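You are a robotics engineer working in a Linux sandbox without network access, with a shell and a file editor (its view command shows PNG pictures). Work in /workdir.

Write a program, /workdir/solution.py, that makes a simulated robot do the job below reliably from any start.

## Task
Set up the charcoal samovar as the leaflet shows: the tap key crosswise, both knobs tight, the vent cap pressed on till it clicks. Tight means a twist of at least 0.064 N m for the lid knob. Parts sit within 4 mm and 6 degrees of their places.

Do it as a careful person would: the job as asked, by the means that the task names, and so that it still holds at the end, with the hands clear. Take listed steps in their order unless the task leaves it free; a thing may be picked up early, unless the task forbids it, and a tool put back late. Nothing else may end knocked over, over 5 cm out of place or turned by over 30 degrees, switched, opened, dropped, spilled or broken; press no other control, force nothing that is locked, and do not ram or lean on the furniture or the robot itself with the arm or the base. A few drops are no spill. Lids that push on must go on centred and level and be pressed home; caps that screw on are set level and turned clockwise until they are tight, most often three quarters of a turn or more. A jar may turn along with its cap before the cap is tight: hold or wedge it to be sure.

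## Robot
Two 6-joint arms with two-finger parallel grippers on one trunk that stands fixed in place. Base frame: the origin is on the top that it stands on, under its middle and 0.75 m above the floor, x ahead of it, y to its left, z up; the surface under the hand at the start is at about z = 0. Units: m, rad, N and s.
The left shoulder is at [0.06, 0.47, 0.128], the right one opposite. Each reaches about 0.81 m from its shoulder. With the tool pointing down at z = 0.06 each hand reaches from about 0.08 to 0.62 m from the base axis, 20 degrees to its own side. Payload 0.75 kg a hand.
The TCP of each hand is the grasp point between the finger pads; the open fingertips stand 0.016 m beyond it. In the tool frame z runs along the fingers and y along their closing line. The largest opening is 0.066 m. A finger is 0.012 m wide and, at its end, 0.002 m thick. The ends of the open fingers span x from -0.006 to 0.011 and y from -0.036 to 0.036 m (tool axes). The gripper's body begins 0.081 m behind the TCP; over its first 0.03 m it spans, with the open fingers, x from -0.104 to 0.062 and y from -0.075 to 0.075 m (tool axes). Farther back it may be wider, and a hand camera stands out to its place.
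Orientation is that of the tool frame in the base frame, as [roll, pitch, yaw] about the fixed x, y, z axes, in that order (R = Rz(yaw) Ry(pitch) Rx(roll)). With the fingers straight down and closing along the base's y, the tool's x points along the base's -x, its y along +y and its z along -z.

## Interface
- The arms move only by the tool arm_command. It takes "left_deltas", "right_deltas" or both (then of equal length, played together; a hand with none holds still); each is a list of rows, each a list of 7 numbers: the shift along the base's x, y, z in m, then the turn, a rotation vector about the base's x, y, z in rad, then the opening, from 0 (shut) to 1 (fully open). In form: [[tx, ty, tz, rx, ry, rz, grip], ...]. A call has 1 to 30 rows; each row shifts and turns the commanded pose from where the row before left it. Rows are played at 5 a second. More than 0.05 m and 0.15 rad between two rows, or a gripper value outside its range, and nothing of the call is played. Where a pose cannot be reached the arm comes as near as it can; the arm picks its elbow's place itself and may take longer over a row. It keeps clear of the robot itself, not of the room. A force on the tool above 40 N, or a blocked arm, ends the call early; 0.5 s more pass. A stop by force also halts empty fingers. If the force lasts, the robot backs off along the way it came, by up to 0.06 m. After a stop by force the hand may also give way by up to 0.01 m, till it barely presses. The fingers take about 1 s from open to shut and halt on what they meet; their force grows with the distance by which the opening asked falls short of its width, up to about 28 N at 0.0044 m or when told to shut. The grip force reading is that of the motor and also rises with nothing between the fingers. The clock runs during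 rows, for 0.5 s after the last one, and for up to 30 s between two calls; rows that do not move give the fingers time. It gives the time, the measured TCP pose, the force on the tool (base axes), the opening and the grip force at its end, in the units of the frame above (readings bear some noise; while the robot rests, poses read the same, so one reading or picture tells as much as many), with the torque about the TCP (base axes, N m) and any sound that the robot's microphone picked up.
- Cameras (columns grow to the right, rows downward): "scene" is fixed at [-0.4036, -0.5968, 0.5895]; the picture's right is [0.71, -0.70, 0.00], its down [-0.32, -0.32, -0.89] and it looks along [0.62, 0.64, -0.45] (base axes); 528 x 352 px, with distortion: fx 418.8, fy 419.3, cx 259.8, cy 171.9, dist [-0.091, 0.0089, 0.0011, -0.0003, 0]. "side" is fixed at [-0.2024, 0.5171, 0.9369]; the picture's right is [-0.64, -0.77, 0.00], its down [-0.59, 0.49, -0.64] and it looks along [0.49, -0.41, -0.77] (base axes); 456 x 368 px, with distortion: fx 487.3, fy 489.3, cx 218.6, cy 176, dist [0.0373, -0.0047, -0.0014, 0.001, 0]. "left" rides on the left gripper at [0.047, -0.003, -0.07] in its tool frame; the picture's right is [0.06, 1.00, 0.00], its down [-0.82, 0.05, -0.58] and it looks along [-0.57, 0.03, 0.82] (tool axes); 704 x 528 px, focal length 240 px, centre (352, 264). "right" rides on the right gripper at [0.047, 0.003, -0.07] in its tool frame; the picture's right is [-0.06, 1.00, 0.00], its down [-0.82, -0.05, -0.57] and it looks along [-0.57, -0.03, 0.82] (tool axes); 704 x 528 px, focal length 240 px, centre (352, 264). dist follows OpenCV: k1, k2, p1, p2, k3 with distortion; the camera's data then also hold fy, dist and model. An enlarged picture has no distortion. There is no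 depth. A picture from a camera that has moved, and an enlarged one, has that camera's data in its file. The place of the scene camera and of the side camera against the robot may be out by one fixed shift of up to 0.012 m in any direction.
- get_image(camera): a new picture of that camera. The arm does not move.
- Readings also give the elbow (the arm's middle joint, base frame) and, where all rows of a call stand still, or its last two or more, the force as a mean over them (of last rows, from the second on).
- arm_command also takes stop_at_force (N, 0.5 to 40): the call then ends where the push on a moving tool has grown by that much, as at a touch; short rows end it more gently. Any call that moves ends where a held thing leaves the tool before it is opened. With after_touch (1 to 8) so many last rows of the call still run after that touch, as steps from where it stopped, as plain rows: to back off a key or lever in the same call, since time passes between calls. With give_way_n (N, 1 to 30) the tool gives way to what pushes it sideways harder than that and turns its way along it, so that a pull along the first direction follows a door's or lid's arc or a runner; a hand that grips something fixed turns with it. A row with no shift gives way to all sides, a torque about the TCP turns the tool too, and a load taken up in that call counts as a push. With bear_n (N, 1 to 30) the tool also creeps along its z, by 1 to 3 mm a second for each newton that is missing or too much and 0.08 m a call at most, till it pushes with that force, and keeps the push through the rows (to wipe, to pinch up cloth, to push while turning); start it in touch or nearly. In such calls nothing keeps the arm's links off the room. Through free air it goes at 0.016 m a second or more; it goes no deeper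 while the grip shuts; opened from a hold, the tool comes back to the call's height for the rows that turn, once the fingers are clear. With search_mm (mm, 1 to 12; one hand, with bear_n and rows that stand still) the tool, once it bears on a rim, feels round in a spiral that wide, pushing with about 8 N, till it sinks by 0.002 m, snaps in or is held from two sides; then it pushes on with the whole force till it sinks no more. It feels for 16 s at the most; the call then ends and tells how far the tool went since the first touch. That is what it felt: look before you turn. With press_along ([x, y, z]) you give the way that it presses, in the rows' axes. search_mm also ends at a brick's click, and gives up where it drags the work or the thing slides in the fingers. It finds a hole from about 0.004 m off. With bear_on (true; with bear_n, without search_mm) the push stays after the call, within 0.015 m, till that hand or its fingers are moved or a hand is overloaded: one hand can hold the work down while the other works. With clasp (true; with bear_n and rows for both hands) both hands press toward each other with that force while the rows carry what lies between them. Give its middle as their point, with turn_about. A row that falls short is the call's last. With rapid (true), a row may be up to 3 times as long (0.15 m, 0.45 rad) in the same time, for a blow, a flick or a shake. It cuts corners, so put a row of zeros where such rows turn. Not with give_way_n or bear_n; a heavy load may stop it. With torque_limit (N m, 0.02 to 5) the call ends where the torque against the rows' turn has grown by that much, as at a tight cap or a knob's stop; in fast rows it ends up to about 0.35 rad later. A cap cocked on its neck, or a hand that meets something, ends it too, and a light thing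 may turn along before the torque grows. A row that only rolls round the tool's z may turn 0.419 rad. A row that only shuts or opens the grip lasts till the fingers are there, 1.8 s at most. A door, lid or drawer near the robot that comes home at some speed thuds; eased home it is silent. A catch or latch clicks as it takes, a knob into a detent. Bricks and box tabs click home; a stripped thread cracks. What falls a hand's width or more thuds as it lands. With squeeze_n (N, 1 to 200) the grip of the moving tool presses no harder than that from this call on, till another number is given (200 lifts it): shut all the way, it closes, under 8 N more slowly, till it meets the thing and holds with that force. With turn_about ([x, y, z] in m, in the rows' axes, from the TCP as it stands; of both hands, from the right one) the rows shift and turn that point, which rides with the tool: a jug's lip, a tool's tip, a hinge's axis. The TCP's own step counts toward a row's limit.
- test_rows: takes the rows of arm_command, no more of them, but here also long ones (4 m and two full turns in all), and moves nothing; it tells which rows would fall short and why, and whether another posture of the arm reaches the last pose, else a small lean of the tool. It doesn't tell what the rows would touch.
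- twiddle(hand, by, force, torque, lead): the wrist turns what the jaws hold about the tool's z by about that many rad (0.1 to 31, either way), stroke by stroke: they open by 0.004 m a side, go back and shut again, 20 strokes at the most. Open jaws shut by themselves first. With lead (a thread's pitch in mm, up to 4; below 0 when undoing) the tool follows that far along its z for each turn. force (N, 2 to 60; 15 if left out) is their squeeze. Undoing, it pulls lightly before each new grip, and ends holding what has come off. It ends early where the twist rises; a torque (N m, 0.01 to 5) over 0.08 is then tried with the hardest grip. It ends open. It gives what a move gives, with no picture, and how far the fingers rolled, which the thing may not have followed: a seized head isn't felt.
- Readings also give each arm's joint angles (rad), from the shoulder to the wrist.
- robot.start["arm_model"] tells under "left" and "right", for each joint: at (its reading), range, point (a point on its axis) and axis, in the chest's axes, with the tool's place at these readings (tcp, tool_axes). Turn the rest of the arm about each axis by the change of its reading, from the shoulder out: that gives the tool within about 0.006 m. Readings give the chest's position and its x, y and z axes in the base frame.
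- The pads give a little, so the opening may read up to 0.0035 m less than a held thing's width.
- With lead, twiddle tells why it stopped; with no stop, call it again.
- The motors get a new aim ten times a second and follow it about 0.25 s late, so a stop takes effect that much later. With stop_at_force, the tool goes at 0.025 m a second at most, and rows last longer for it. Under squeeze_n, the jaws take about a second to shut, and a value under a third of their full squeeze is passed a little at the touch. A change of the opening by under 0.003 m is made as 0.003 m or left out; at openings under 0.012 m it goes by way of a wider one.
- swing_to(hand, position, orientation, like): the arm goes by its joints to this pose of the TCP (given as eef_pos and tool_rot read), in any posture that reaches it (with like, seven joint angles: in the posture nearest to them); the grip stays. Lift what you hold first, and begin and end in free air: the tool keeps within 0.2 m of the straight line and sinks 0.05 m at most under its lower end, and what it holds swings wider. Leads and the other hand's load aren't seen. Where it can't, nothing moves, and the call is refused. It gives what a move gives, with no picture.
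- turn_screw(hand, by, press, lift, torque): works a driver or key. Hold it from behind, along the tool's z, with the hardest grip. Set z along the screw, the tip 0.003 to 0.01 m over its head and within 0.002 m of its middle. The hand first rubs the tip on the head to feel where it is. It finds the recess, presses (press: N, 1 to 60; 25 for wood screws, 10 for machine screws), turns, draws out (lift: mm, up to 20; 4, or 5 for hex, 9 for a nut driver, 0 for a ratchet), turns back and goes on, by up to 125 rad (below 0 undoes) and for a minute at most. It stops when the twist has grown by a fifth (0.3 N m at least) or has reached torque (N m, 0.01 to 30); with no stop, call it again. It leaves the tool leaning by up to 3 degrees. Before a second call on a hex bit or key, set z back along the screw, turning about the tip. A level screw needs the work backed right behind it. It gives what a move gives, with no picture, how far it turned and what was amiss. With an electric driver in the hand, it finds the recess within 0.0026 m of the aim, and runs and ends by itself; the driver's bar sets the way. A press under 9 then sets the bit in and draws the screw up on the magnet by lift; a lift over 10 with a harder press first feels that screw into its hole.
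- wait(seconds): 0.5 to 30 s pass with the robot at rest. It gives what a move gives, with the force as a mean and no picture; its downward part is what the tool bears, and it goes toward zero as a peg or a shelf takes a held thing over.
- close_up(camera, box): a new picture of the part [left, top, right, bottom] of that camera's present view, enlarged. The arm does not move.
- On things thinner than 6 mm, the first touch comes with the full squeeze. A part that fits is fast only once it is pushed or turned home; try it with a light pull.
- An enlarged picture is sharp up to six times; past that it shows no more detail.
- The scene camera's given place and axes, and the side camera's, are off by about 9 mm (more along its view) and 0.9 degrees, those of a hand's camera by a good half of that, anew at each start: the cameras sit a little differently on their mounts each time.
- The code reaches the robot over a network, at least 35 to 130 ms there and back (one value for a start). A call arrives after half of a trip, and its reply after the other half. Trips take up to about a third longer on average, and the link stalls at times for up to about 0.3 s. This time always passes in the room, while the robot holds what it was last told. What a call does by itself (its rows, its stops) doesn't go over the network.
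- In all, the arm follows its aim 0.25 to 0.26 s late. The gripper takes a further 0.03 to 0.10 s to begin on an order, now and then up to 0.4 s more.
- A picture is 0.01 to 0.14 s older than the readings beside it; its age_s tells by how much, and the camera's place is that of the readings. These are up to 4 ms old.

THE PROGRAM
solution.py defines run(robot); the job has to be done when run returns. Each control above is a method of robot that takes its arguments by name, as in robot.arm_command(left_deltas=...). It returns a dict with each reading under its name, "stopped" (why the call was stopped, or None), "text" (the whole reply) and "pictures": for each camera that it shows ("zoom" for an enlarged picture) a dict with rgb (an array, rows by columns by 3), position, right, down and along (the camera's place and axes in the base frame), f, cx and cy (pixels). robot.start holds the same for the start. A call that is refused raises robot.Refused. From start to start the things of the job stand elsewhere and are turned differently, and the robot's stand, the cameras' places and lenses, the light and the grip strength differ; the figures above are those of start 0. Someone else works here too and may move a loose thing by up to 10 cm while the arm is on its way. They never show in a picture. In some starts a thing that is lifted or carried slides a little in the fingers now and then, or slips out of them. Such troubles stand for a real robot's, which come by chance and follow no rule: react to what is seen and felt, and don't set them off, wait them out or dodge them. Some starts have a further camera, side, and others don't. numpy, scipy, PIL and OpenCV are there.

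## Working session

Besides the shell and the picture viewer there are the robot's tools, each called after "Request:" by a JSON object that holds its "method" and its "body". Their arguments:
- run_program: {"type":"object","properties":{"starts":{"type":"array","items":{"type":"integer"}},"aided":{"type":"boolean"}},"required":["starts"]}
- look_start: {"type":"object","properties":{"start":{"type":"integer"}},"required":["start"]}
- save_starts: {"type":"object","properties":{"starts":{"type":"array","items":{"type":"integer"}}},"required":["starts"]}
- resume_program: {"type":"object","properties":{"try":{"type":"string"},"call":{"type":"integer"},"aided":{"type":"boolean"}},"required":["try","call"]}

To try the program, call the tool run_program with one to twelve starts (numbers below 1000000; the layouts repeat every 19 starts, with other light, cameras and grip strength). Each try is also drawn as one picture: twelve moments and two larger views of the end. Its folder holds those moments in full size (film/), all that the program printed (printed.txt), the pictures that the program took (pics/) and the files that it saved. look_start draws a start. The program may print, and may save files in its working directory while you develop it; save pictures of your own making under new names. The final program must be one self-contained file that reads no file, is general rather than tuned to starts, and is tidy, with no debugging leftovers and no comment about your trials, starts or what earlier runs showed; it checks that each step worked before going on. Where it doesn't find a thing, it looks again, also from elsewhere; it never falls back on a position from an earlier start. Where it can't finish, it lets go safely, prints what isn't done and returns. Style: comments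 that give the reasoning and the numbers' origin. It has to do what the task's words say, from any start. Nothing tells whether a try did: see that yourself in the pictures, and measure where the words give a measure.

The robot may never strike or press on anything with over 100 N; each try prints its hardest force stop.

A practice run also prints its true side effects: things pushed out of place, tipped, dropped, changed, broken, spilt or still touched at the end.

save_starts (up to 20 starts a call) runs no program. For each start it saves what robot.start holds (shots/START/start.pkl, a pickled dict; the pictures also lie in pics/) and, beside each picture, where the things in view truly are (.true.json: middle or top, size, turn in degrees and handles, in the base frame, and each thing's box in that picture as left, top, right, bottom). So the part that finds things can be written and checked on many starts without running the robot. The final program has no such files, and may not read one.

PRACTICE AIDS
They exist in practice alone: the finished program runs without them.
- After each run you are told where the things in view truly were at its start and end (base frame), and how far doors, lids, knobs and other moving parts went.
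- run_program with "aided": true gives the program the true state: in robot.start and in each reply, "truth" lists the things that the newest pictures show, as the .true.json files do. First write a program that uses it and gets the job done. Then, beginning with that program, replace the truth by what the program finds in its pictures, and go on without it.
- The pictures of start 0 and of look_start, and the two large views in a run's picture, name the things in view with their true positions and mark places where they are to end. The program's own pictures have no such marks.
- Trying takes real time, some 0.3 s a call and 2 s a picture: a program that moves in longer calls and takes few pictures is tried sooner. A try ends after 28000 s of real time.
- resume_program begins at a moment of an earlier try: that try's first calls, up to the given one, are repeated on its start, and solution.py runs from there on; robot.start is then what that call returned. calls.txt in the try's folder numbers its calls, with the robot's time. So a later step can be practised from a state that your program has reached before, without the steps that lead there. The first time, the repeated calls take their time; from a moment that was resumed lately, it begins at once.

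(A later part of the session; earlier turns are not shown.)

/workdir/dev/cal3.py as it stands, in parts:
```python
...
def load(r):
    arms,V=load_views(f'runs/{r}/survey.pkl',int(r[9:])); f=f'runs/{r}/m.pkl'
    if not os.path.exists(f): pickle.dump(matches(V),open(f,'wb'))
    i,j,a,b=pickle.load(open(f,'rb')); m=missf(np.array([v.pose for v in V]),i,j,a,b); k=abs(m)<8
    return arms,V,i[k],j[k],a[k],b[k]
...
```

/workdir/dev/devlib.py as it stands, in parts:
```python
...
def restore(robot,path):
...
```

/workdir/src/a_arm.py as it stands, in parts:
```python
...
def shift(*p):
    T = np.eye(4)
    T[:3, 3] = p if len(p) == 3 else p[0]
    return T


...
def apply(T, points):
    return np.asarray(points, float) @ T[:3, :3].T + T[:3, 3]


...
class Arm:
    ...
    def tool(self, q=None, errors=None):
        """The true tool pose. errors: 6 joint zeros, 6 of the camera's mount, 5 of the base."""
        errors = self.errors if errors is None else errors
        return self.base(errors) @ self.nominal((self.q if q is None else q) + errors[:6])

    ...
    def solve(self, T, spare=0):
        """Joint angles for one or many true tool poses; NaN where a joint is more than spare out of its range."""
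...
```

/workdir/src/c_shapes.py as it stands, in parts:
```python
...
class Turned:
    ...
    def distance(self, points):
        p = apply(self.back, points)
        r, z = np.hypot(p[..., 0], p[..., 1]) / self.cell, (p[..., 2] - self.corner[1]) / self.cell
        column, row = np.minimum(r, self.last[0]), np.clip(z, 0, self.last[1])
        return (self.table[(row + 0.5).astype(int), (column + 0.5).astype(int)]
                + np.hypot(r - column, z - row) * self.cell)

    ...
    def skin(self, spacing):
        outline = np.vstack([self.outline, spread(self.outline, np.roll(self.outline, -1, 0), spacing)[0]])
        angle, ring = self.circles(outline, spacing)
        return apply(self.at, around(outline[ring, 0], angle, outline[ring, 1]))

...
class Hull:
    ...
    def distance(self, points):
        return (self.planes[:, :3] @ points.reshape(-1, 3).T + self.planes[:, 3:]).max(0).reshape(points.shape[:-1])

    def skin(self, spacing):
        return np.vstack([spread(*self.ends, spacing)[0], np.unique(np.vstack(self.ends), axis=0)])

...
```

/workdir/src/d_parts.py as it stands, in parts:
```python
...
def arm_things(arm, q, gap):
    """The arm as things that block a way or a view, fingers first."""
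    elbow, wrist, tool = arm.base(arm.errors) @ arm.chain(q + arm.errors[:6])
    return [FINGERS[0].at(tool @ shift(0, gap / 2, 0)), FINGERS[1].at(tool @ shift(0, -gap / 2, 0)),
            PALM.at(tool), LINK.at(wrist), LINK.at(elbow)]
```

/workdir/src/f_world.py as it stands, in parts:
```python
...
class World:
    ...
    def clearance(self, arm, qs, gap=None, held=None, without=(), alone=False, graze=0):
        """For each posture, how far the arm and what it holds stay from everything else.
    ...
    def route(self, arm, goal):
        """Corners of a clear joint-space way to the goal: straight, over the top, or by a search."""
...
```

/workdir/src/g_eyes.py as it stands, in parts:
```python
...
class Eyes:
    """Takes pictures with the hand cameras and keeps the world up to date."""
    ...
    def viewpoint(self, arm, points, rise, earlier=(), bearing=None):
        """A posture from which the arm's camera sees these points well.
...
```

Request:
{"method": "run_program", "body": {"starts": [26,32,20,23,19,22]}}

```text
start 26: the program ran to its end; ended at 2894 s after 1613 calls; force stops 0; side effects: none; picture: runs/044_start26/film.png
truly, at the start (base frame, m): tap key middle [0.223, 0.175, 0.039], turned -54.0 degrees; ring lid middle [0.343, 0.27, 0.023], turned -7.0 degrees; samovar crown middle [0.162, 0.318, 0.028], turned -153.0 degrees; small teapot middle [0.309, -0.235, 0.046], turned -114.0 degrees; small teapot lid middle [0.171, -0.225, 0.024], turned 8.0 degrees; lid knob middle [0.165, -0.07, 0.024], turned -90.0 degrees; lid knob middle [0.053, -0.151, 0.013], turned 5.0 degrees; steam vent cap middle [0.225, -0.1, 0.019], turned -90.0 degrees; charcoal samovar middle [0.269, 0.025, 0.125], turned -90.0 degrees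; tea board middle [0.275, 0.025, 0.017], turned -90.0 degrees; charcoal samovar leaflet middle [0.539, 0.295, 0.133], turned -90.0 degrees
truly, at the end (base frame, m): tap key middle [0.19, 0.024, 0.131], turned 92.0 degrees; ring lid middle [0.309, 0.026, 0.202], turned -86.0 degrees; samovar crown middle [0.31, 0.025, 0.236], turned 91.0 degrees; small teapot middle [0.309, 0.026, 0.286], turned -88.0 degrees; small teapot lid middle [0.308, 0.026, 0.332], turned 55.0 degrees; lid knob middle [0.306, 0.08, 0.214], turned 49.0 degrees; lid knob middle [0.313, -0.028, 0.214], turned -40.0 degrees; steam vent cap middle [0.258, 0.023, 0.209], turned -97.0 degrees; charcoal samovar leaflet middle [0.539, 0.295, 0.133], turned -90.0 degrees
.47
 base samovar [-0.2  0.7 -0.  -0.   0.   3.9] 0.79
 locate crown [-0.1  0.7  0.  -1.5 -2.5  0. ] 0.8
check crown [-0.7 -1.   0.1] 0.3 0
 inspect teapot [ 310.6 -234.9   45.8] 0.43 0.58
teapot 53.8 [309.   25.  248.3] right True 3.68 lean 35.0 [66. 66.]
 sight teapot [-0.3 -0.   1.1  3.6 -1.4  1.3] 0.68
 at [ 0.2  0.4  0.5 -2.2  0.4  3.6]
 gap 53.4
 base crown [ 0.2 -0.2 -0.1  4.9 -0.4  0. ] 0.66
 locate teapot [-1.   1.  -4.4 -8.9 15.2  1.3] 0.56
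 base crown [ 0.  -0.5 -0.  -8.2  0.2 -0. ] 0.75
 locate teapot [  1.   -0.6   1.1  -3.  -21.5 -17.1] 0.58
 hover [ 0.2  0.3 -0.5 -8.1  4.5  0.3]
 down [ 0.5 -0.  -1.7  0.5 -4.6 -0.2]
 base crown [-0.2  0.3  0.2 10.   3.3  0. ] 0.75
 locate teapot [ 0.4 -2.2  3.2 13.6 -2.4  1.9] 0.62
 miss [-0.2 -2.1  4.8] 0.76
 base crown [ 0.4 -0.1 -0.7 -6.1 -5.  -0. ] 0.76
 locate teapot [ 0.7 -0.1  0.8 -4.7 -1.4 10.3] 0.55
 hover [-0.7  0.3 -0.1 12.6 -5.9 -4.2]
 down [  0.5  -0.6  -1.6  14.1 -10.2 -11.8]
 base crown [ 0.5 -0.2 -0.8  2.1 -5.8  0. ] 0.56
 locate teapot [ 0.3 -0.3  0.  -2.3 -8.1 -9.2] 0.59
 miss [-0.5  0.6  2.4] 0.95
 base crown [-0.8  0.7  2.   5.3 16.5 -0. ] 0.68
 locate teapot [-1.5  0.4 -0.4 14.  -2.7  2.9] 0.67
check teapot [-1.8  0.5  0.1] 0.14 0.31
Done: put the teapot on
saved s11 at call 1505 t 2699.9
 inspect teapot lid [ 173.1 -225.6   24.4] 0.24 0.74
teapot lid 18.0 [307.7  25.5 317.2] right True 3.01 lean 40.0 [48. 48.]
 sight teapot lid [ 0.2  0.   0.  -3.  -2.5 -0. ] 0.87
 at [ 0.2 -0.1 -0.   0.6 -2.2  3.1]
 gap 16.5
 base teapot [ 0.2  0.2 -0.   1.1 -2.1  6.3] 0.72
 locate teapot lid [-0.4 -1.4  0.7  5.8 -0.2 -0. ] 0.73
 base teapot [ 0.5  0.  -0.4  0.1 -3.7 -1.2] 0.73
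 locate teapot lid [ 0.5 -1.1  1.5 -4.3 -0.5 -0. ] 0.57
 hover [-0.2  0.4 -0.6  0.4  5.9  4.8]
 down [ 0.  -0.7  0.8  4.4  2.6  1.3]
 base teapot [ 0.2  0.5  0.6  3.5 -1.4  3.5] 0.77
 locate teapot lid [-0.7 -0.1  4.8  7.7  3.1  0. ] 0.73
 miss [-0.8  0.4  3.4] 0.19
 base teapot [-0.4 -0.3  0.3 -2.9  5.4  2.2] 0.74
 locate teapot lid [-0.2 -0.3 -3.5 -0.9 -0.5 -0. ] 0.73
check teapot lid [-1.   0.2 -0.4] 0.14 0
 base crown [ 0.1  0.1 -0.9  1.4 -6.3 -0. ] 0.73
 locate teapot [-0.6 -0.1  0.   0.4  3.4 -9.7] 0.65
check teapot [-1.7  0.8  1.5] 0.05 0.37
Done: put the teapot's lid on
saved s12 at call 1600 t 2869.4
 base samovar [ 1.1 -0.1  1.5  0.  -0.  -1.1] 0.55
 locate tap key [-0.1  0.3  0.2  7.1  3.7 10. ] 0.74
check tap key [-1.  -0.6 -2.1] 0.76 0.96
Done: see that the tap key is still crosswise
saved s13 at call 1611 t 2886.9

start 32: the program ran to its end; ended at 2720 s after 1544 calls; force stops 0; side effects: none; picture: runs/044_start32/film.png
truly, at the start (base frame, m): tap key middle [0.241, 0.199, 0.039], turned 43.0 degrees; ring lid middle [0.347, 0.34, 0.022], turned -113.0 degrees; samovar crown middle [0.178, 0.267, 0.028], turned 81.0 degrees; small teapot middle [0.401, -0.248, 0.046], turned -10.0 degrees; small teapot lid middle [0.235, -0.273, 0.024], turned 127.0 degrees; lid knob middle [0.177, 0.148, 0.021], turned 95.0 degrees; lid knob middle [0.295, -0.155, 0.021], turned 30.0 degrees; steam vent cap middle [0.249, -0.151, 0.017], turned 4.0 degrees; charcoal samovar middle [0.319, 0.025, 0.125], turned -90.0 degrees; tea board middle [0.325, 0.025, 0.017], turned -90.0 degrees; charcoal samovar leaflet middle [0.59, 0.325, 0.133], turned -90.0 degrees
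truly, at the end (base frame, m): tap key middle [0.242, 0.028, 0.131], turned -90.0 degrees; ring lid middle [0.363, 0.027, 0.202], turned -92.0 degrees; samovar crown middle [0.362, 0.026, 0.236], turned 169.0 degrees; small teapot middle [0.361, 0.025, 0.286], turned -89.0 degrees; small teapot lid middle [0.361, 0.025, 0.332], turned 82.0 degrees; lid knob middle [0.364, 0.081, 0.214], turned 117.0 degrees; lid knob middle [0.361, -0.027, 0.214], turned -63.0 degrees; steam vent cap middle [0.311, 0.028, 0.21], turned 150.0 degrees; charcoal samovar leaflet middle [0.59, 0.325, 0.133], turned -90.0 degrees; scrap tray middle [0.085, 0.695, 0.014], turned -90.0 degrees
 -0.8 13.6 22.3  9.5] 0.53
 base crown [ -1.    0.1   0.1 -14.9   9.3  -0.1] 0.66
 locate teapot [  2.4  -1.8   2.3  -5.9 -36.7 -55.8] 0.47
 hover [-0.3 -0.2 -0.  -9.5  7.7  1.3]
 down [-0.1  0.2 -1.1  0.5 -2.3  6.2]
 base crown [  0.6   0.3   0.2   8.1 -13.3   0.2] 0.64
 locate teapot [ 0.8 -1.8  1.1  0.1  8.  28.7] 0.55
 miss [ 0.7 -2.   2. ] 0.59
 base crown [-0.  -0.5 -0.6 -1.7  2.6 -0. ] 0.63
 locate teapot [ -1.5   0.6  -1.7  -0.4 -16.7   9.9] 0.62
check teapot [-0.8 -1.   0.9] 0.37 1.86
Done: put the teapot on
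saved s11 at call 1341 t 2377.0
 inspect teapot lid [ 240.6 -270.1   24.3] 0.12 0.71
teapot lid 18.0 [361.8  30.9 317.1] right True 3.16 lean 45.0 [48. 48.]
 sight teapot lid [ 0.5  0.3  0.4 -1.5 -1.4 -0. ] 0.81
 at [ 0.4 -0.2 -0.9 -5.5 -5.1 -5.7]
 gap 16.6
 base teapot [  0.3  -2.   -1.1 -10.9  -3.5   4.2] 0.66
 locate teapot lid [-0.7 -0.  -0.1  5.6  4.7  0. ] 0.73
   # 1393 ['right hand out of reach, approached as far as the arm can: row 1 (row 1: the arm is stretched; short by 0.008 m and 0.017 rad)']
Mishap: the right arm was stopped: it fell short
review [-0.4 -0.1 -0.1  0.  -0.   4.3] 0.44
 base crown [  0.3   0.9   1.   10.2 -11.5   0.1] 0.69
 locate teapot [-0.4  2.5  1.  11.5  9.4 -8.8] 0.64
check teapot [-0.9 -1.1 -0.2] 0.04 1.59
 inspect teapot lid [ 240.2 -271.8   24.1] 0.44 0.69
teapot lid 18.0 [361.7  31.3 317. ] right True 3.16 lean 45.0 [48. 48.]
 sight teapot lid [0.3 0.4 0.7 3.9 3.4 0. ] 0.86
 at [-0.   0.3  0.  -3.4  5.4  0.7]
 gap 16.6
 base teapot [ 0.8 -2.  -1.1 -9.9 -6.5  4.7] 0.69
 locate teapot lid [-1.   0.5 -0.8 -2.1  1.1 -0. ] 0.74
 base teapot [-0.5  1.   1.2  0.1  3.4 -8.4] 0.63
 locate teapot lid [-1.2  0.2  1.2 -5.9 -2.  -0. ] 0.59
 hover [ 0.5  0.1 -0.5 -4.7 -0.1 -0.1]
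 down [-0.7  0.4 -0.8  7.2  1.8  1. ]
 base teapot [  0.   -1.7   0.1 -13.1   2.7   2.4] 0.7
 locate teapot lid [-0.4 -1.1  1.7 -0.1 -0.5  0. ] 0.77
 miss [ 0.  -0.7  2.3] 0.44
 base teapot [-0.7  2.1  0.5 14.7  6.1  5.8] 0.63
 locate teapot lid [-0.1  1.5 -2.1  7.   2.9 -0. ] 0.72
check teapot lid [ 0.2 -0.3 -0.3] 0.04 0
 base crown [  0.5  -0.3   0.3  -2.5 -17.1  -0.1] 0.67
 locate teapot [  1.    0.3  -0.    8.5 -15.   -1.1] 0.59
check teapot [-0.3 -1.1  0.1] 0.57 1.79
Done: put the teapot's lid on
saved s12 at call 1533 t 2693.6
 base samovar [ 0.5 -0.4  1.8  0.  -0.  -4.5] 0.6
 locate tap key [2.3 1.6 0.4 0.  4.9 1.6] 0.74
check tap key [-0.2 -0.  -1.7] 0.65 1.64
Done: see that the tap key is still crosswise
saved s13 at call 1542 t 2713.6

start 20: the program ran to its end; ended at 2824 s after 1620 calls; force stops 0; side effects: none; picture: runs/044_start20/film.png
truly, at the start (base frame, m): tap key middle [0.13, 0.15, 0.041], turned -90.0 degrees; ring lid middle [0.262, 0.326, 0.023], turned -50.0 degrees; samovar crown middle [0.062, 0.267, 0.025], turned 47.0 degrees; small teapot middle [0.344, -0.222, 0.046], turned -64.0 degrees; small teapot lid middle [0.169, -0.279, 0.024], turned 37.0 degrees; lid knob middle [0.196, 0.171, 0.021], turned -1.0 degrees; lid knob middle [0.115, -0.13, 0.024], turned -90.0 degrees; steam vent cap middle [0.153, -0.124, 0.017], turned 50.0 degrees; charcoal samovar middle [0.219, 0.025, 0.125], turned -90.0 degrees; charcoal samovar leaflet middle [0.489, 0.311, 0.133], turned -90.0 degrees; tea board middle [0.225, 0.025, 0.017], turned -90.0 degrees
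truly, at the end (base frame, m): tap key middle [0.141, 0.027, 0.131], turned -90.0 degrees; ring lid middle [0.262, 0.026, 0.202], turned -92.0 degrees; samovar crown middle [0.26, 0.027, 0.236], turned -65.0 degrees; small teapot middle [0.259, 0.027, 0.286], turned -89.0 degrees; small teapot lid middle [0.258, 0.027, 0.332], turned -38.0 degrees; lid knob middle [0.264, 0.08, 0.214], turned 97.0 degrees; lid knob middle [0.26, -0.028, 0.214], turned 149.0 degrees; steam vent cap middle [0.21, 0.028, 0.209], turned -158.0 degrees; charcoal samovar leaflet middle [0.489, 0.311, 0.133], turned -90.0 degrees
 -1.1]
 gap 53.0
 base crown [ 0.9 -0.8 -1.3 -3.  -5.7  0. ] 0.68
 locate teapot [ -0.2  -1.9  -0.6 -11.3   3.   10.2] 0.64
 base crown [ 0.4  0.8  0.2  0.1 -3.1  0. ] 0.71
 locate teapot [-0.3  0.1  1.   3.4 -8.3 -2.8] 0.52
 hover [-0.1  0.9 -1.5 -1.3 -0.5 -6.9]
 down [-1.2 -0.1 -0.7  5.3 -3.7  4.4]
 base crown [-0.3  0.2 -0.5  6.3  4.5 -0. ] 0.75
 locate teapot [-0.8 -1.8  5.2  6.8 -1.  -1.4] 0.57
 miss [ 0.5 -1.6  6.4] 0.18
 base crown [-0.7 -0.1  0.9 -4.8  1.7 -0. ] 0.71
 locate teapot [  0.1   0.6   4.2  38.8 -22.7   6.7] 0.52
 hover [ 0.3  0.4 -0.8 -2.4 -0.3 -0.8]
 down [ 0.3 -0.2 -1.8 11.5 -8.1  0.4]
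 base crown [ -0.1  -0.4   0.3 -10.7   1.4   0. ] 0.71
 locate teapot [ -0.4  -2.9   2.6 -30.4  23.    1.9] 0.62
 miss [-0.7 -2.6  4.2] 2.99
 base crown [ 0.   0.2 -0.4 13.5 -5.8  0.1] 0.72
 locate teapot [ -0.8  -0.2   1.8  -0.9  -7.2 -12.1] 0.52
 hover [ 0.7 -0.2 -0.  -3.7 -6.2  0.8]
 down [ 0.6 -0.9  0.2  1.8 -4.8 -9.6]
 base crown [-0.6  0.2  0.5 -8.2  8.6 -0. ] 0.72
 locate teapot [-0.1 -0.2  2.3 18.6 -6.  17.6] 0.58
 miss [-0.4  0.2  1.7] 0.97
 base crown [ 0.1  0.6  1.4 -2.  16.7 -0.2] 0.66
 locate teapot [ -0.3   0.5  -1.3 -15.5  -5.8  -8.6] 0.6
check teapot [-1.4  0.  -1. ] 0.4 1.07
Done: put the teapot on
saved s11 at call 1519 t 2637.7
 inspect teapot lid [ 171.2 -276.1   24.8] 0.14 0.85
teapot lid 18.0 [256.9  30.9 317.4] right True 2.87 lean 35.0 [48. 48.]
 sight teapot lid [-0.3  0.2  0.5 -1.1  4.2  0. ] 0.86
 at [-0.4 -0.1 -0.5  1.2 -2.8 -1.4]
 gap 16.4
 base teapot [ 0.3 -0.7 -0.9 -3.7  4.5 -3.5] 0.72
 locate teapot lid [ 0.2 -0.8 -0.2 -2.4  6.1  0.1] 0.76
 base teapot [ 0.2  0.3  0.5  1.7 -6.   0.1] 0.72
 locate teapot lid [-1.2  0.7  1.5 11.1 21.7 -0. ] 0.55
 hover [-0.2  0.3 -0.6  5.9 -0.4 -2. ]
 down [ 0.4 -0.3 -0.7  6.5 -3.5 -1.4]
 base teapot [-0.8 -1.1  0.6 -8.3  7.3 12.8] 0.78
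 locate teapot lid [ -0.8  -1.6   2.8  -9.  -28.7   0.2] 0.73
 miss [-1.  -0.8  2.9] 1.7
 base teapot [-0.1  0.6  0.4  0.5 -3.6 -0.4] 0.67
 locate teapot lid [-0.2  0.9 -2.8 20.5 30.7  0. ] 0.67
check teapot lid [-0.9 -0.5 -0.2] 0.42 0
 base crown [-0.5 -0.3 -0.2  9.   2.9 -0.3] 0.73
 locate teapot [-1.   0.5  0.2  5.8  6.9 -7. ] 0.57
check teapot [-2.3  0.3 -0.1] 0.19 1.19
Done: put the teapot's lid on
saved s12 at call 1605 t 2785.0
 base samovar [ 1.4  0.3  0.5  0.  -0.  -0.8] 0.58
 locate tap key [ 0.9  2.1 -2.2  3.5  7.9  3.8] 0.76
check tap key [-0.4 -0.1 -1.3] 0.34 -179.65
Done: see that the tap key is still crosswise
saved s13 at call 1618 t 2817.3

start 23: the program ran to its end; ended at 976 s after 563 calls; force stops 0; side effects: none; picture: runs/044_start23/film.png
truly, at the start (base frame, m): tap key middle [0.235, 0.176, 0.039], turned 144.0 degrees; ring lid middle [0.369, 0.284, 0.023], turned 173.0 degrees; samovar crown middle [0.22, 0.27, 0.028], turned -40.0 degrees; small teapot middle [0.34, -0.208, 0.046], turned 6.0 degrees; small teapot lid middle [0.224, -0.348, 0.021], turned -38.0 degrees; lid knob middle [0.215, -0.12, 0.024], turned -90.0 degrees; lid knob middle [0.215, -0.18, 0.024], turned -90.0 degrees; steam vent cap middle [0.182, -0.24, 0.017], turned -147.0 degrees; charcoal samovar middle [0.319, -0.025, 0.125], turned -90.0 degrees; tea board middle [0.325, -0.025, 0.017], turned -90.0 degrees; charcoal samovar leaflet middle [0.594, 0.291, 0.133], turned -89.0 degrees
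truly, at the end (base frame, m): tap key middle [0.24, -0.024, 0.131], turned 91.0 degrees; ring lid middle [0.36, -0.023, 0.202], turned -90.0 degrees; samovar crown middle [0.22, 0.27, 0.028], turned -40.0 degrees; small teapot middle [0.34, -0.208, 0.046], turned 6.0 degrees; small teapot lid middle [0.224, -0.348, 0.02], turned -38.0 degrees; lid knob middle [0.215, -0.12, 0.024], turned -90.0 degrees; lid knob middle [0.36, -0.077, 0.217], turned -119.0 degrees; steam vent cap middle [0.184, -0.244, 0.016], turned -67.0 degrees; charcoal samovar middle [0.319, -0.024, 0.125], turned -90.0 degrees; tea board middle [0.325, -0.025, 0.017], turned -90.0 degrees; scrap tray middle [0.085, 0.645, 0.014], turned -90.0 degrees
13.4   4.3  13.5] 0.65
 hover [ 0.4  0.2 -0.1 -3.3 -1.4  3.7]
 down [ 0.6 -1.4 -3.7  3.9  0.5 -3.1]
 base samovar [-0.5 -0.5  0.5  0.   0.  -4.5] 0.73
 locate tap key [  0.4   0.2  -1.4   1.7 -18.5  11.4] 0.81
 miss [0.3 1.6 1.7] 1.1
 base samovar [ 0.4  1.4  1.7  0.  -0.  -1.1] 0.55
 locate tap key [-0.1  1.  -1.8 14.4 12.  -2.7] 0.75
check tap key [-0.2  1.1 -1.9] 0.81 -179.01
Done: put the tap key in crosswise
saved s2 at call 334 t 557.1
 inspect ring lid [368.7 286.3  24.1] 0.09 0.63
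ring lid 55.8 [362.2 -20.9 188.8] left True 4.17 lean 25.0 [63.8 66. ]
 sight ring lid [ 0.1 -0.3 -0.  -2.  -0.2 -3.4] 0.61
 at [-0.1  0.1  2.  -8.5 -4.3  1.7]
 gap 55.6
 base samovar [-1.1 -0.7 -1.7  0.  -0.   3.8] 0.64
 locate ring lid [  0.1   1.3  -2.2  11.9   1.4 -16.8] 0.61
 base samovar [ 0.3  0.5 -0.8  0.  -0.  -7.6] 0.52
 locate ring lid [  0.   -1.   -1.4 -10.5   3.5   5.7] 0.6
 hover [-1.   0.2 -3.2 -3.7 -5.9  2.9]
 down [ 0.7 -1.9 -5.5 12.5 -4.6 -0.2]
 base samovar [ 0.7  0.2  1.1  0.   0.  10.8] 0.59
 locate ring lid [ 0.8 -0.5  0.3  1.6  1.8 12.8] 0.67
 miss [-0.5  1.2  4.7] 0.72
 base samovar [-0.1  0.6  0.3 -0.  -0.  -3.8] 0.59
 locate ring lid [ 0.1  0.4 -4.1 10.8 -8.6 -0.6] 0.77
check ring lid [-0.4  1.   0.3] 0.14 0.3
Done: put the ring lid on
saved s3 at call 463 t 775.6
 inspect first knob [ 218.5 -177.6   24.8] 0.44 0.65
first knob 25.0 [362.4 -73.3 202.5] right True 1.24 lean 5.0 [55. 55.]
 sight first knob [ 0.3 -0.3 -1.2 -0.5 -0.8  0. ] 0.66
 at [-0.2  0.   0.5 -2.2  7.1  4.5]
 gap 23.4
 base ring lid [  0.3  -0.    0.    9.7 -10.3   3.6] 0.75
 locate first knob [  0.4   0.1   1.8 -52.9  -3.6  -0. ] 0.61
 base ring lid [-0.2 -0.5  0.8 11.3  0.  -3.8] 0.78
 locate first knob [  0.8  -0.4   0.7  83.9 -38.8  -0.5] 0.54
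 hover [-0.1 -0.4  0.7  1.8  6.2  3.6]
 down [ 0.4 -0.7 -0.9 19.6 -9.2  1.3]
 base ring lid [ -0.9   0.4   0.8 -11.1  14.    4. ] 0.85
 locate first knob [ 0.1 -0.9 -0.1 10.8 11.7 -0.4] 0.67
 miss [ 0.1 -0.7 -0.6] 1.3
Mishap: the right arm has no clear way
Mishap: the right arm has no clear way
Mishap: the right arm has no clear way
Mishap: the right arm has no clear way
Mishap: the right arm has no clear way
Mishap: the right arm has no clear way
Not done: screw the first knob tight; set the ring lid straight; screw the second knob tight; set the ring lid straight again; press the vent cap on; see that the ring lid is still straight; put the crown on; put the teapot on; put the teapot's lid on; see that the tap key is still crosswise

start 19: the program ran to its end; ended at 2665 s after 1501 calls; force stops 0; side effects: none; picture: runs/044_start19/film.png
truly, at the start (base frame, m): tap key middle [0.225, 0.125, 0.039], turned -117.0 degrees; ring lid middle [0.335, 0.197, 0.023], turned -90.0 degrees; samovar crown middle [0.198, 0.25, 0.028], turned -17.0 degrees; small teapot middle [0.359, -0.255, 0.046], turned 51.0 degrees; small teapot lid middle [0.169, -0.298, 0.024], turned -36.0 degrees; lid knob middle [0.223, -0.223, 0.021], turned -19.0 degrees; lid knob middle [0.145, -0.211, 0.021], turned 110.0 degrees; steam vent cap middle [0.118, 0.107, 0.01], turned -134.0 degrees; charcoal samovar middle [0.269, -0.025, 0.125], turned -90.0 degrees; tea board middle [0.275, -0.025, 0.017], turned -90.0 degrees; charcoal samovar leaflet middle [0.539, 0.28, 0.133], turned -91.0 degrees
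truly, at the end (base frame, m): tap key middle [0.192, -0.025, 0.131], turned -90.0 degrees; ring lid middle [0.311, -0.025, 0.202], turned -91.0 degrees; samovar crown middle [0.31, -0.025, 0.236], turned -91.0 degrees; small teapot middle [0.31, -0.027, 0.286], turned -90.0 degrees; small teapot lid middle [0.31, -0.027, 0.332], turned -141.0 degrees; lid knob middle [0.309, -0.079, 0.214], turned -114.0 degrees; lid knob middle [0.312, 0.029, 0.214], turned 89.0 degrees; steam vent cap middle [0.259, -0.024, 0.209], turned -177.0 degrees; charcoal samovar leaflet middle [0.539, 0.28, 0.133], turned -91.0 degrees; scrap tray middle [0.035, 0.645, 0.014], turned -90.0 degrees
 0.6  0.1  2.3  7.8 -0. ] 0.71
 hover [-0.2  0.2  0.7  1.6 -2.5  6.7]
 down [ 0.6  0.4 -0.6 -2.1 -7.5  2.9]
 base samovar [-0.1 -0.3  0.2 -0.   0.  -0.8] 0.8
 locate crown [-1.   0.5  1.2  5.3 -5.3 -0. ] 0.82
 miss [-1.4  0.4  1.6] 0.45
 base samovar [ 0.   0.2 -0.2 -0.   0.   5.7] 0.75
 locate crown [ 0.4  0.7 -1.5 -4.9 -3.4 -0. ] 0.77
check crown [-1.   0.9  0.3] 0.16 0
Done: put the crown on
saved s10 at call 1315 t 2334.7
 inspect teapot [ 357.  -256.    45.4] 0.25 0.67
teapot 53.8 [308.7 -25.5 247.9] right True 3.31 lean 25.0 [66. 66.]
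 sight teapot [-0.2 -0.2  1.7 -4.7  0.3  2.4] 0.7
 at [ 0.3  0.3  1.4  2.4  1.5 -2.5]
 gap 53.1
 base crown [ -0.4  -1.5   0.3 -26.8   7.   -0. ] 0.69
 locate teapot [  1.3   2.1  -5.5  23.   -6.5 -50.4] 0.58
 base crown [  0.5   0.8   0.1  13.7 -14.2   0.2] 0.74
 locate teapot [  0.2  -2.2   2.6 -28.6  -6.4  -7.8] 0.5
 hover [-0.4 -0.1  0.1  0.3 -2.   6. ]
 down [ 0.4 -0.4 -1.3  1.6 -6.9 -0.1]
 base crown [-0.1  0.5  0.2 -0.6  5.3 -0.1] 0.76
 locate teapot [-0.7 -0.5  1.8 15.1 16.4  3.2] 0.61
 miss [-1.2 -0.7  2.9] 1.54
 base crown [-0.6  0.7 -1.5 19.1 16.2 -0.1] 0.68
 locate teapot [  0.5  -1.3  -3.4 -16.7 -19.5  -4. ] 0.67
check teapot [-0.6 -2.1  1. ] 0.28 -0.04
Done: put the teapot on
saved s11 at call 1406 t 2494.2
 inspect teapot lid [ 166.6 -298.3   24.1] 0.14 0.84
teapot lid 18.0 [308.2 -27.1 316.2] right True 2.7 lean 30.0 [48. 48.]
 sight teapot lid [-0.1  0.1 -0.4  1.9  0.5 -0. ] 0.9
 at [0.  0.2 0.4 1.1 2.7 5.8]
 gap 16.6
 base teapot [ 0.2 -0.3  0.7  1.  -9.1 -0.7] 0.76
 locate teapot lid [-0.7 -1.   1.1 -1.  -8.  -0.1] 0.69
 base teapot [ 0.1  0.1 -0.2 -1.7  0.4  2.1] 0.75
 locate teapot lid [ 0.1  1.5  0.5 21.2 10.7 -0.1] 0.69
 hover [-0.1  0.5 -0.9 -2.1  7.7  6.9]
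 down [ 0.6 -0.2 -0.3  3.8  3.8  2.7]
 base teapot [-0.7 -0.5  0.7  1.1  0.6  3.2] 0.82
 locate teapot lid [-0.7 -1.6  1.4 -8.5 -9.1  0. ] 0.74
 miss [-0.6 -0.8  1. ] 1.02
 base teapot [ 0.3  0.6 -0.5  6.   3.2 -0.9] 0.73
 locate teapot lid [ 2.   1.6 -1.8  9.8 17.2 -0.1] 0.71
check teapot lid [ 0.8  0.6 -0.3] 0.28 0
 base crown [-0.3 -0.2  0.7  2.4 -0.1 -0. ] 0.74
 locate teapot [ 0.   0.2  0.6  1.1 -6.7 -2.5] 0.61
check teapot [-0.3 -1.6  1.5] 0.51 0.03
Done: put the teapot's lid on
saved s12 at call 1488 t 2638.6
 base samovar [ 0.3 -1.1  0.4 -0.   0.  -8.8] 0.6
 locate tap key [  1.3  -0.5   0.2 -16.    2.5  -2.1] 0.76
check tap key [ 0.1  0.  -0.5] 0.19 -178.73
Done: see that the tap key is still crosswise
saved s13 at call 1499 t 2660.2

start 22: the program ran to its end; ended at 694 s after 397 calls; force stops 0; side effects: none; picture: runs/044_start22/film.png
truly, at the start (base frame, m): tap key middle [0.051, 0.15, 0.01], turned -100.0 degrees; ring lid middle [0.335, 0.197, 0.023], turned -90.0 degrees; samovar crown middle [0.154, 0.294, 0.026], turned -169.0 degrees; small teapot middle [0.369, -0.321, 0.046], turned 123.0 degrees; small teapot lid middle [0.214, -0.282, 0.024], turned -175.0 degrees; lid knob middle [0.134, -0.244, 0.02], turned -40.0 degrees; lid knob middle [0.201, -0.192, 0.021], turned 153.0 degrees; steam vent cap middle [0.225, -0.15, 0.019], turned -90.0 degrees; charcoal samovar middle [0.269, -0.025, 0.125], turned -90.0 degrees; tea board middle [0.275, -0.025, 0.017], turned -90.0 degrees; charcoal samovar leaflet middle [0.54, 0.275, 0.133], turned -90.0 degrees
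truly, at the end (base frame, m): tap key middle [0.19, -0.023, 0.131], turned 89.0 degrees; ring lid middle [0.335, 0.197, 0.023], turned -90.0 degrees; samovar crown middle [0.154, 0.294, 0.026], turned -169.0 degrees; small teapot middle [0.369, -0.32, 0.046], turned 123.0 degrees; small teapot lid middle [0.214, -0.282, 0.024], turned -175.0 degrees; lid knob middle [0.134, -0.244, 0.02], turned -40.0 degrees; lid knob middle [0.201, -0.192, 0.021], turned 153.0 degrees; steam vent cap middle [0.225, -0.15, 0.019], turned -90.0 degrees; charcoal samovar middle [0.269, -0.024, 0.125], turned -90.0 degrees; tea board middle [0.275, -0.025, 0.017], turned -90.0 degrees
 inspect crown [150.7 295.7  26.1] 15.17 0.77
 inspect ring lid [332.2 200.   22.7] 0.03 0.71
 inspect tap key [ 34.7 153.5   6.9] 103.34 0.75
 inspect vent cap [ 224.3 -148.5   18.9] 0.18 0.87
 inspect second knob [ 200.7 -190.6   20.4] 92.17 0.76
 inspect first knob [ 133.8 -243.4   20.3] 92.44 0.76
 inspect teapot lid [ 214.3 -280.8   23.9] 0.25 0.87
 inspect teapot [ 369.6 -318.7   45.1] 0.04 0.68
Done: find the parts
saved s1 at call 176 t 294.4
 inspect tap key [ 35.  153.4   6.6] 103.74 0.74
tap key 22.0 [188.7 -23.3 112.1] left True 8.38 lean 75.0 [38. 52.]
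 sight tap key [-0.2 -0.  -0.8  0.5 -0.1 -1.8] 0.75
 at [ 0.5 -0.1  0.9 -4.  11.3  4.8]
 gap 20.7
 base samovar [ 0.3  0.1 -1.1 -0.   0.  -0.6] 0.57
 locate tap key [ -0.4   1.6   1.1  29.7 -16.6  46.6] 0.73
 base samovar [-0.2 -0.2  0.2  0.  -0.  -0.3] 0.56
 locate tap key [ -0.2  -1.6  -0.8 -37.3   1.6   3.7] 0.61
 hover [-0.3  0.1  1.1  2.5  3.9  3.2]
 down [  1.7   1.1 -11.5  -0.8   2.1   7.2]
 base samovar [-0.2 -0.1 -0.1 -0.  -0.  -8.7] 0.56
 locate tap key [ 1.2  3.3 -3.  67.3 -9.9  6.6] 0.79
 miss [-0.3  1.3  8.6] 3.97
 base samovar [ 0.2  0.4  0.1 -0.   0.   0.2] 0.58
 locate tap key [  0.5  -0.6  -0.  -62.7   7.    1.1] 0.71
 hover [ -0.1  -0.9  -1.3  -5.3 -14.3   6.3]
 down [  0.9   0.6  -1.9  -0.5  -1.9 -16.4]
 base samovar [-0.3 -0.2 -0.1 -0.   0.  -5.9] 0.6
 locate tap key [  0.8   2.2   2.3  50.3 -26.1   0.3] 0.76
 miss [0.2 1.  4.2] 3.23
 base samovar [ 1.   0.2  1.6  0.  -0.   7.7] 0.52
 locate tap key [ -7.7   0.7 -11.7   9.6  46.5 143.7] 0.39
 inspect tap key [188.7 -22.  144.4] 0.82 0.76
 base samovar [-0.6 -0.1  0.7  0.  -0.  -1.1] 0.57
 locate tap key [-0.3  0.1  0.4 -2.5  2.4  9.6] 0.77
check tap key [-0.1  0.8 -1.6] 0.63 156.03
swivel left 1.98 lean 5.0 [21.5 21.5]
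 sight tap key [ 0.5  0.2 -0.1  1.6  2.  -1.4] 0.79
 at [-0.4  0.2 -0.6 -1.7  3.  -0.7]
 gap 5.0
Mishap: the left arm has no clear way
Mishap: the left arm has no clear way
Mishap: the left arm has no clear way
Mishap: the left arm has no clear way
Mishap: the left arm has no clear way
Mishap: the left arm has no clear way
Not done: put the tap key in crosswise; put the ring lid on; screw the first knob tight; set the ring lid straight; screw the second knob tight; set the ring lid straight again; press the vent cap on; see that the ring lid is still straight; put the crown on; put the teapot on; put the teapot's lid on; see that the tap key is still crosswise
```

```bash
cd /workdir; tail -5 runs/044_start23/calls.txt | cut -c1-400; tail -5 runs/044_start22/calls.txt | cut -c1-400; ls runs/044_start22 runs/044_start22/film; for s in 26 32 20 19; do echo == $s; grep -aE "Mishap|swivel|#|recount|check ring" runs/044_start$s/printed.txt | cut -c1-150; done
```

```text
559 943.6 s arm_command
560 950.7 s arm_command
561 959.1 s arm_command
562 967.3 s arm_command
563 975.5 s arm_command
393 667.9 s arm_command
394 674.4 s arm_command
395 680.8 s arm_command
396 687.7 s arm_command
397 694.3 s arm_command
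runs/044_start22:
calls.txt
film
film.png
k1.pkl
k1t.pkl
k2.pkl
k2t.pkl
k3.pkl
k3t.pkl
k4.pkl
k4t.pkl
k5.pkl
k5t.pkl
k6.pkl
k6t.pkl
k7.pkl
k7t.pkl
pics
printed.txt
s1.state
solution.py

runs/044_start22/film:
00_0s.png
01_28s.png
02_58s.png
03_89s.png
04_120s.png
05_174s.png
06_238s.png
07_297s.png
08_376s.png
09_474s.png
10_592s.png
11_694s.png
== 26
   # 222 arm_command stopped in row 5 (left hand): the held thing left the tool; the commanded pose is now the measured one
Mishap: the left arm was stopped: stopped in row 5 (left hand): the held thing left the tool; the commanded pose is now the measured one
check ring lid [-1.4 -0.1  0.6] 0.14 1.15
check ring lid [ 0.3 -0.7  0.5] 0.09 0.68
check ring lid [-0.7  0.8  0.4] 0.13 1.86
   # 1194 arm_command heard: snap
check ring lid [-1.2 -0.1  0.1] 0.28 2.37
   # 1354 arm_command stopped in row 5 (right hand): the held thing left the tool; the commanded pose is now the measured one
Mishap: the right arm was stopped: stopped in row 5 (right hand): the held thing left the tool; the commanded pose is now the measured one
== 32
 recount first knob 0.38
check ring lid [-0.7  0.8 -0.5] 0.33 0.7
check ring lid [ 1.3 -0.1  0.7] 0.13 -2.74
swivel left 3.48 lean 10.0 [66. 66.]
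check ring lid [1.1 0.7 0.7] 0.11 -1.09
check ring lid [0.5 1.  0.6] 0.11 -1.2
   # 1118 arm_command heard: snap
check ring lid [0.6 0.8 0.5] 0.15 -0.69
   # 1393 ['right hand out of reach, approached as far as the arm can: row 1 (row 1: the arm is stretched; short by 0.008 m and 0.017 rad)']
Mishap: the right arm was stopped: it fell short
== 20
 recount vent cap 0.31
check ring lid [-0.8  1.   0.5] 0.26 0.24
check ring lid [0.9 0.9 0.5] 0.23 -1.51
check ring lid [ 0.2 -0.4  0.7] 0.14 -1.68
Mishap: the vent cap wasn't gripped
check ring lid [ 0.3 -0.5  0.6] 0.16 -1.85
   # 1228 arm_command heard: snap
check ring lid [ 0.6 -0.5  0.3] 0.17 -2.25
== 19
 recount second knob 0.3
check ring lid [0.2 1.1 0.7] 0.24 -1.56
check ring lid [ 0.2 -0.3  0.5] 0.1 -1.93
check ring lid [ 0.2 -2.3  0.6] 0.47 -3.02
swivel right 3.23 lean 5.0 [66. 66.]
check ring lid [ 0.1 -1.4  0.5] 0.04 0.89
   # 1191 arm_command heard: snap
check ring lid [-0.9  0.7  0.5] 0.06 -0.74
```

View /workdir/runs/044_start22/film.png

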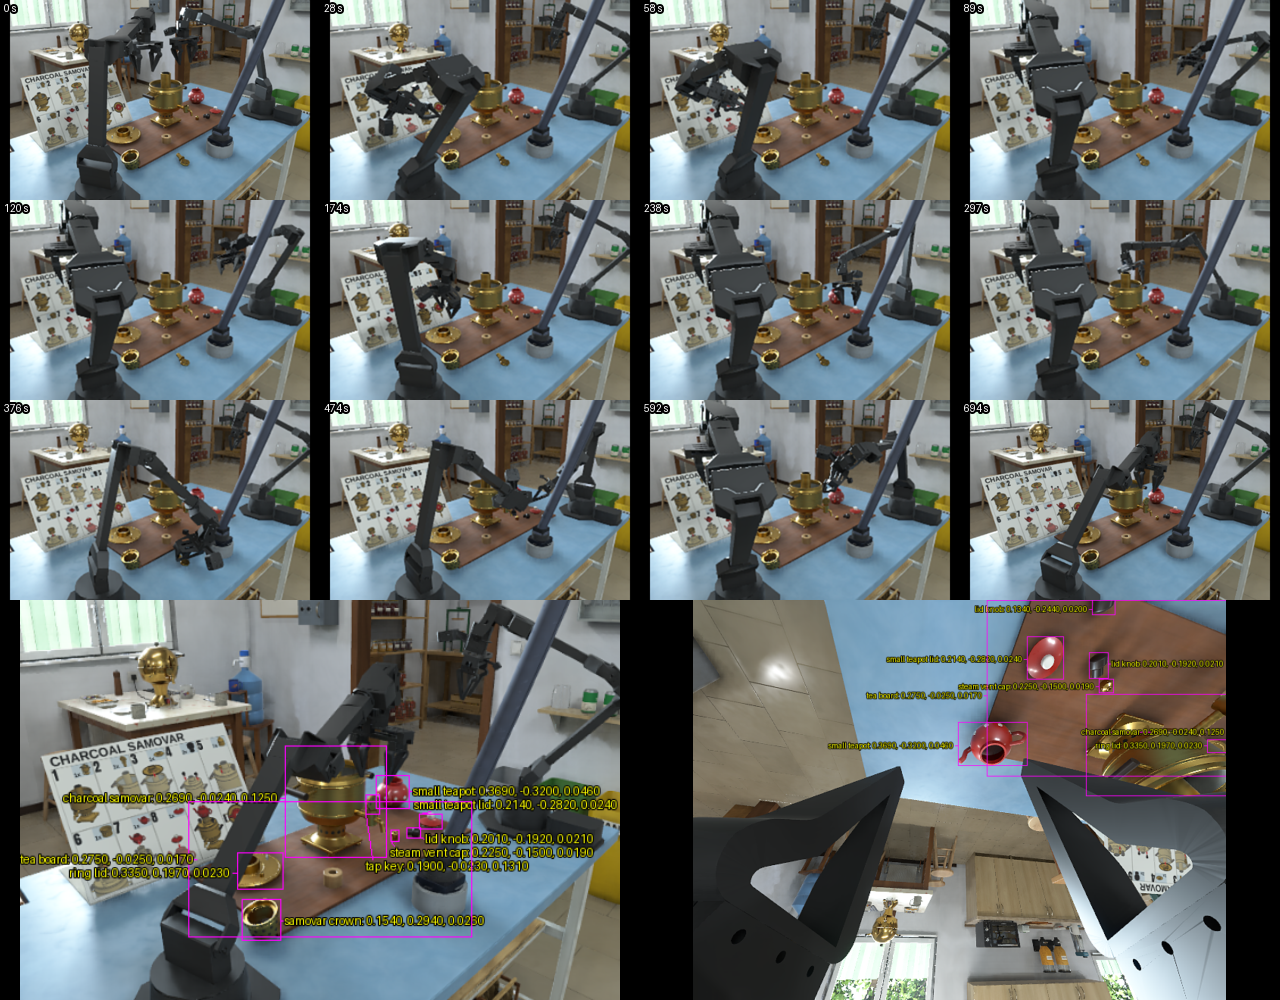

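View /workdir/runs/044_start23/film.png

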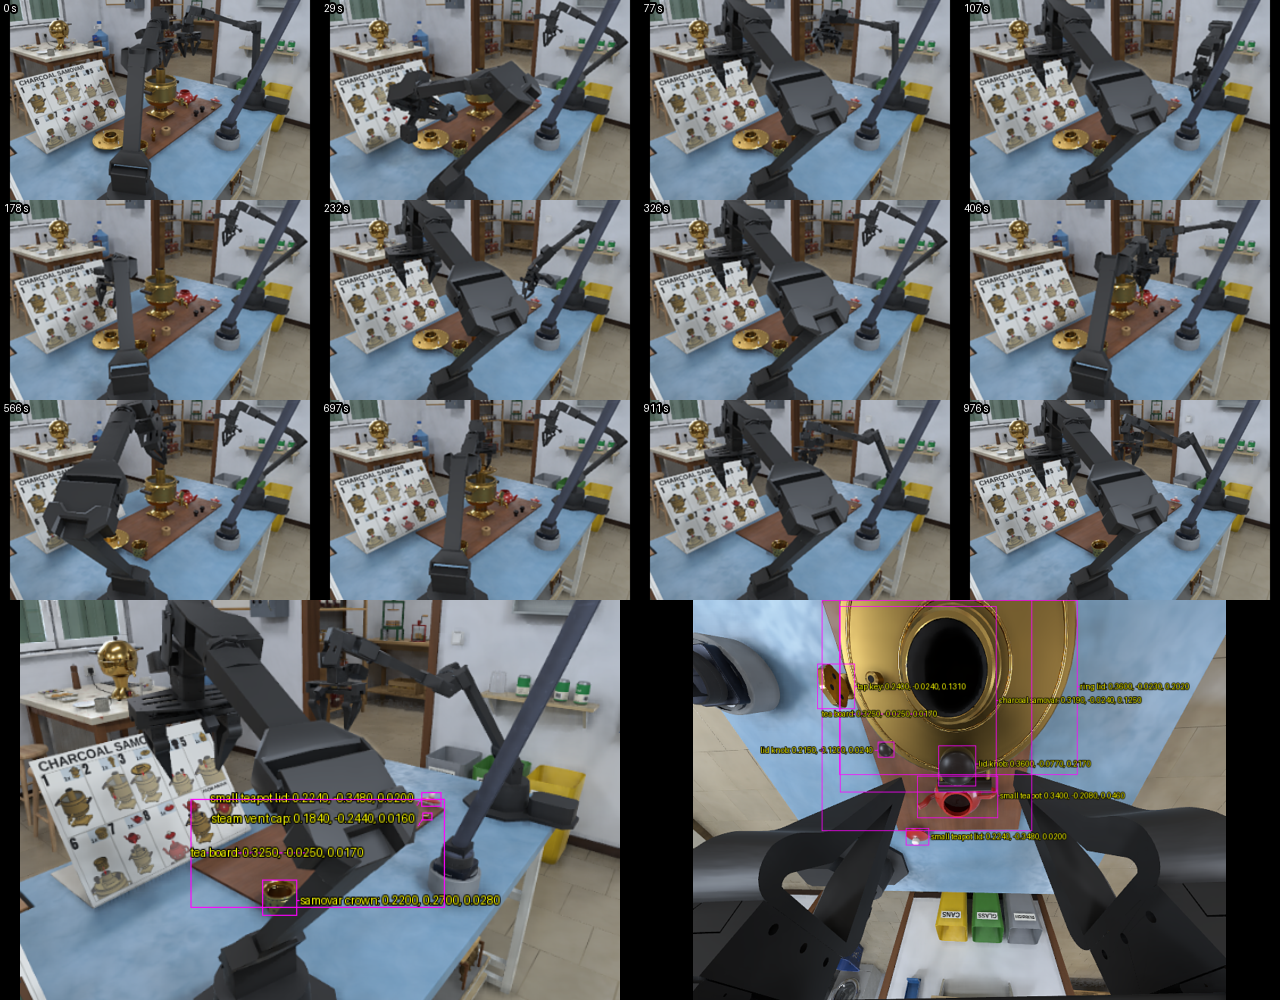

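```bash
cd /workdir; ls runs/044_start23/*t.pkl; cat > /tmp/t17.py <<'EOF'
import sys; sys.path.insert(0,'/workdir/dev')
from devlib import *
R='/workdir/runs/044_start23/'
b,w,_=restore(None,R+'s3.state') if 0 else (None,None,None)
d=pickle.load(open(R+'s3.state','rb'))
class Rb: 
    Refused=Exception
b,w,_=restore(Rb,R+'s3.state')
k=max(int(os.path.basename(f)[1:-5]) for f in glob.glob(R+'k*t.pkl'))
V=pickle.load(open(R+f'k{k}.pkl','rb')); T,_=pickle.load(open(R+f'k{k}t.pkl','rb'))
for n,p in T: w.things[n]=w.things[n].at(p)
arm=b.arms[1]; q=[q for n,q,g in V[0]['post'] if n=='right'][0]; b.arms[0].q=Eyes.REST*b.arms[0].mirror; arm.gap=.055
print(q,arm.low,arm.high)
for back in (0,.01,.02,.03,.035,.04,.05,.07):
    qq=arm.solve(arm.tool(q)@shift(0,0,-back),spare=.05); print(back,qq,w.clearance(arm,qq)*1e3)
arm.q=arm.solve(arm.tool(q)@shift(0,0,-.03),spare=.05)
for t in arm_things(arm,arm.q,arm.gap): print(t.name,[(o.name,round(o.distance(apply(t.pose,t.skin(.005))).min()*1e3)) for o in w.things.values() if o.distance(apply(t.pose,t.skin(.005))).min()<.04])
try: print(w.route(arm,Eyes.REST*arm.mirror))
except Trouble as e: print(e)
e=Eyes(b,w); part=w.things['first knob']; points=apply(part.pose,part.skin(part.radius/3))
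for i in range(4):
    c,qq=e.viewpoint(arm,points,40*DEG)
    try: print(c,qq,len(w.route(arm,qq)))
    except Trouble as x: print(c,qq,x)
EOF
python3 /tmp/t17.py
```

```text
runs/044_start23/k10t.pkl
runs/044_start23/k11t.pkl
runs/044_start23/k12t.pkl
runs/044_start23/k13t.pkl
runs/044_start23/k1t.pkl
runs/044_start23/k2t.pkl
runs/044_start23/k3t.pkl
runs/044_start23/k4t.pkl
runs/044_start23/k5t.pkl
runs/044_start23/k6t.pkl
runs/044_start23/k7t.pkl
runs/044_start23/k8t.pkl
runs/044_start23/k9t.pkl
[0.89 0.55 0.76 0.04 1.85 2.38] [-2.96 -1.73  0.4  -2.96  0.2  -2.96] [2.96 1.13 3.02 2.96 2.11 2.96]
0 [0.89 0.55 0.76 0.04 1.85 2.38] [14.29]
0.01 [0.89 0.57 0.7  0.04 1.9  2.38] [14.28]
0.02 [0.89 0.59 0.62 0.04 1.95 2.38] [-1000.]
0.03 [0.89 0.62 0.53 0.04 2.01 2.39] [-1000.]
0.035 [0.89 0.64 0.47 0.04 2.05 2.39] [-1000.]
0.04 [0.89 0.68 0.39 0.04 2.1  2.39] [-1000.]
0.05 [nan nan nan nan nan nan] [-1000.]
0.07 [nan nan nan nan nan nan] [-1000.]
finger [('samovar', 34), ('first knob', 22)]
finger [('samovar', 33), ('first knob', 22)]
palm []
arm []
arm []
the right arm has no clear way
3.314199606554955 [0.55 0.4  1.1  0.58 1.75 2.49] the right arm has no clear way
3.3636594826073964 [ 1.24  0.51  0.82 -0.69  1.85  2.36] the right arm has no clear way
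3.4212893461311107 [0.49 0.46 0.95 0.6  1.81 2.52] the right arm has no clear way
3.3639769369321795 [0.54 0.04 1.78 0.83 1.08 2.28] the right arm has no clear way
```

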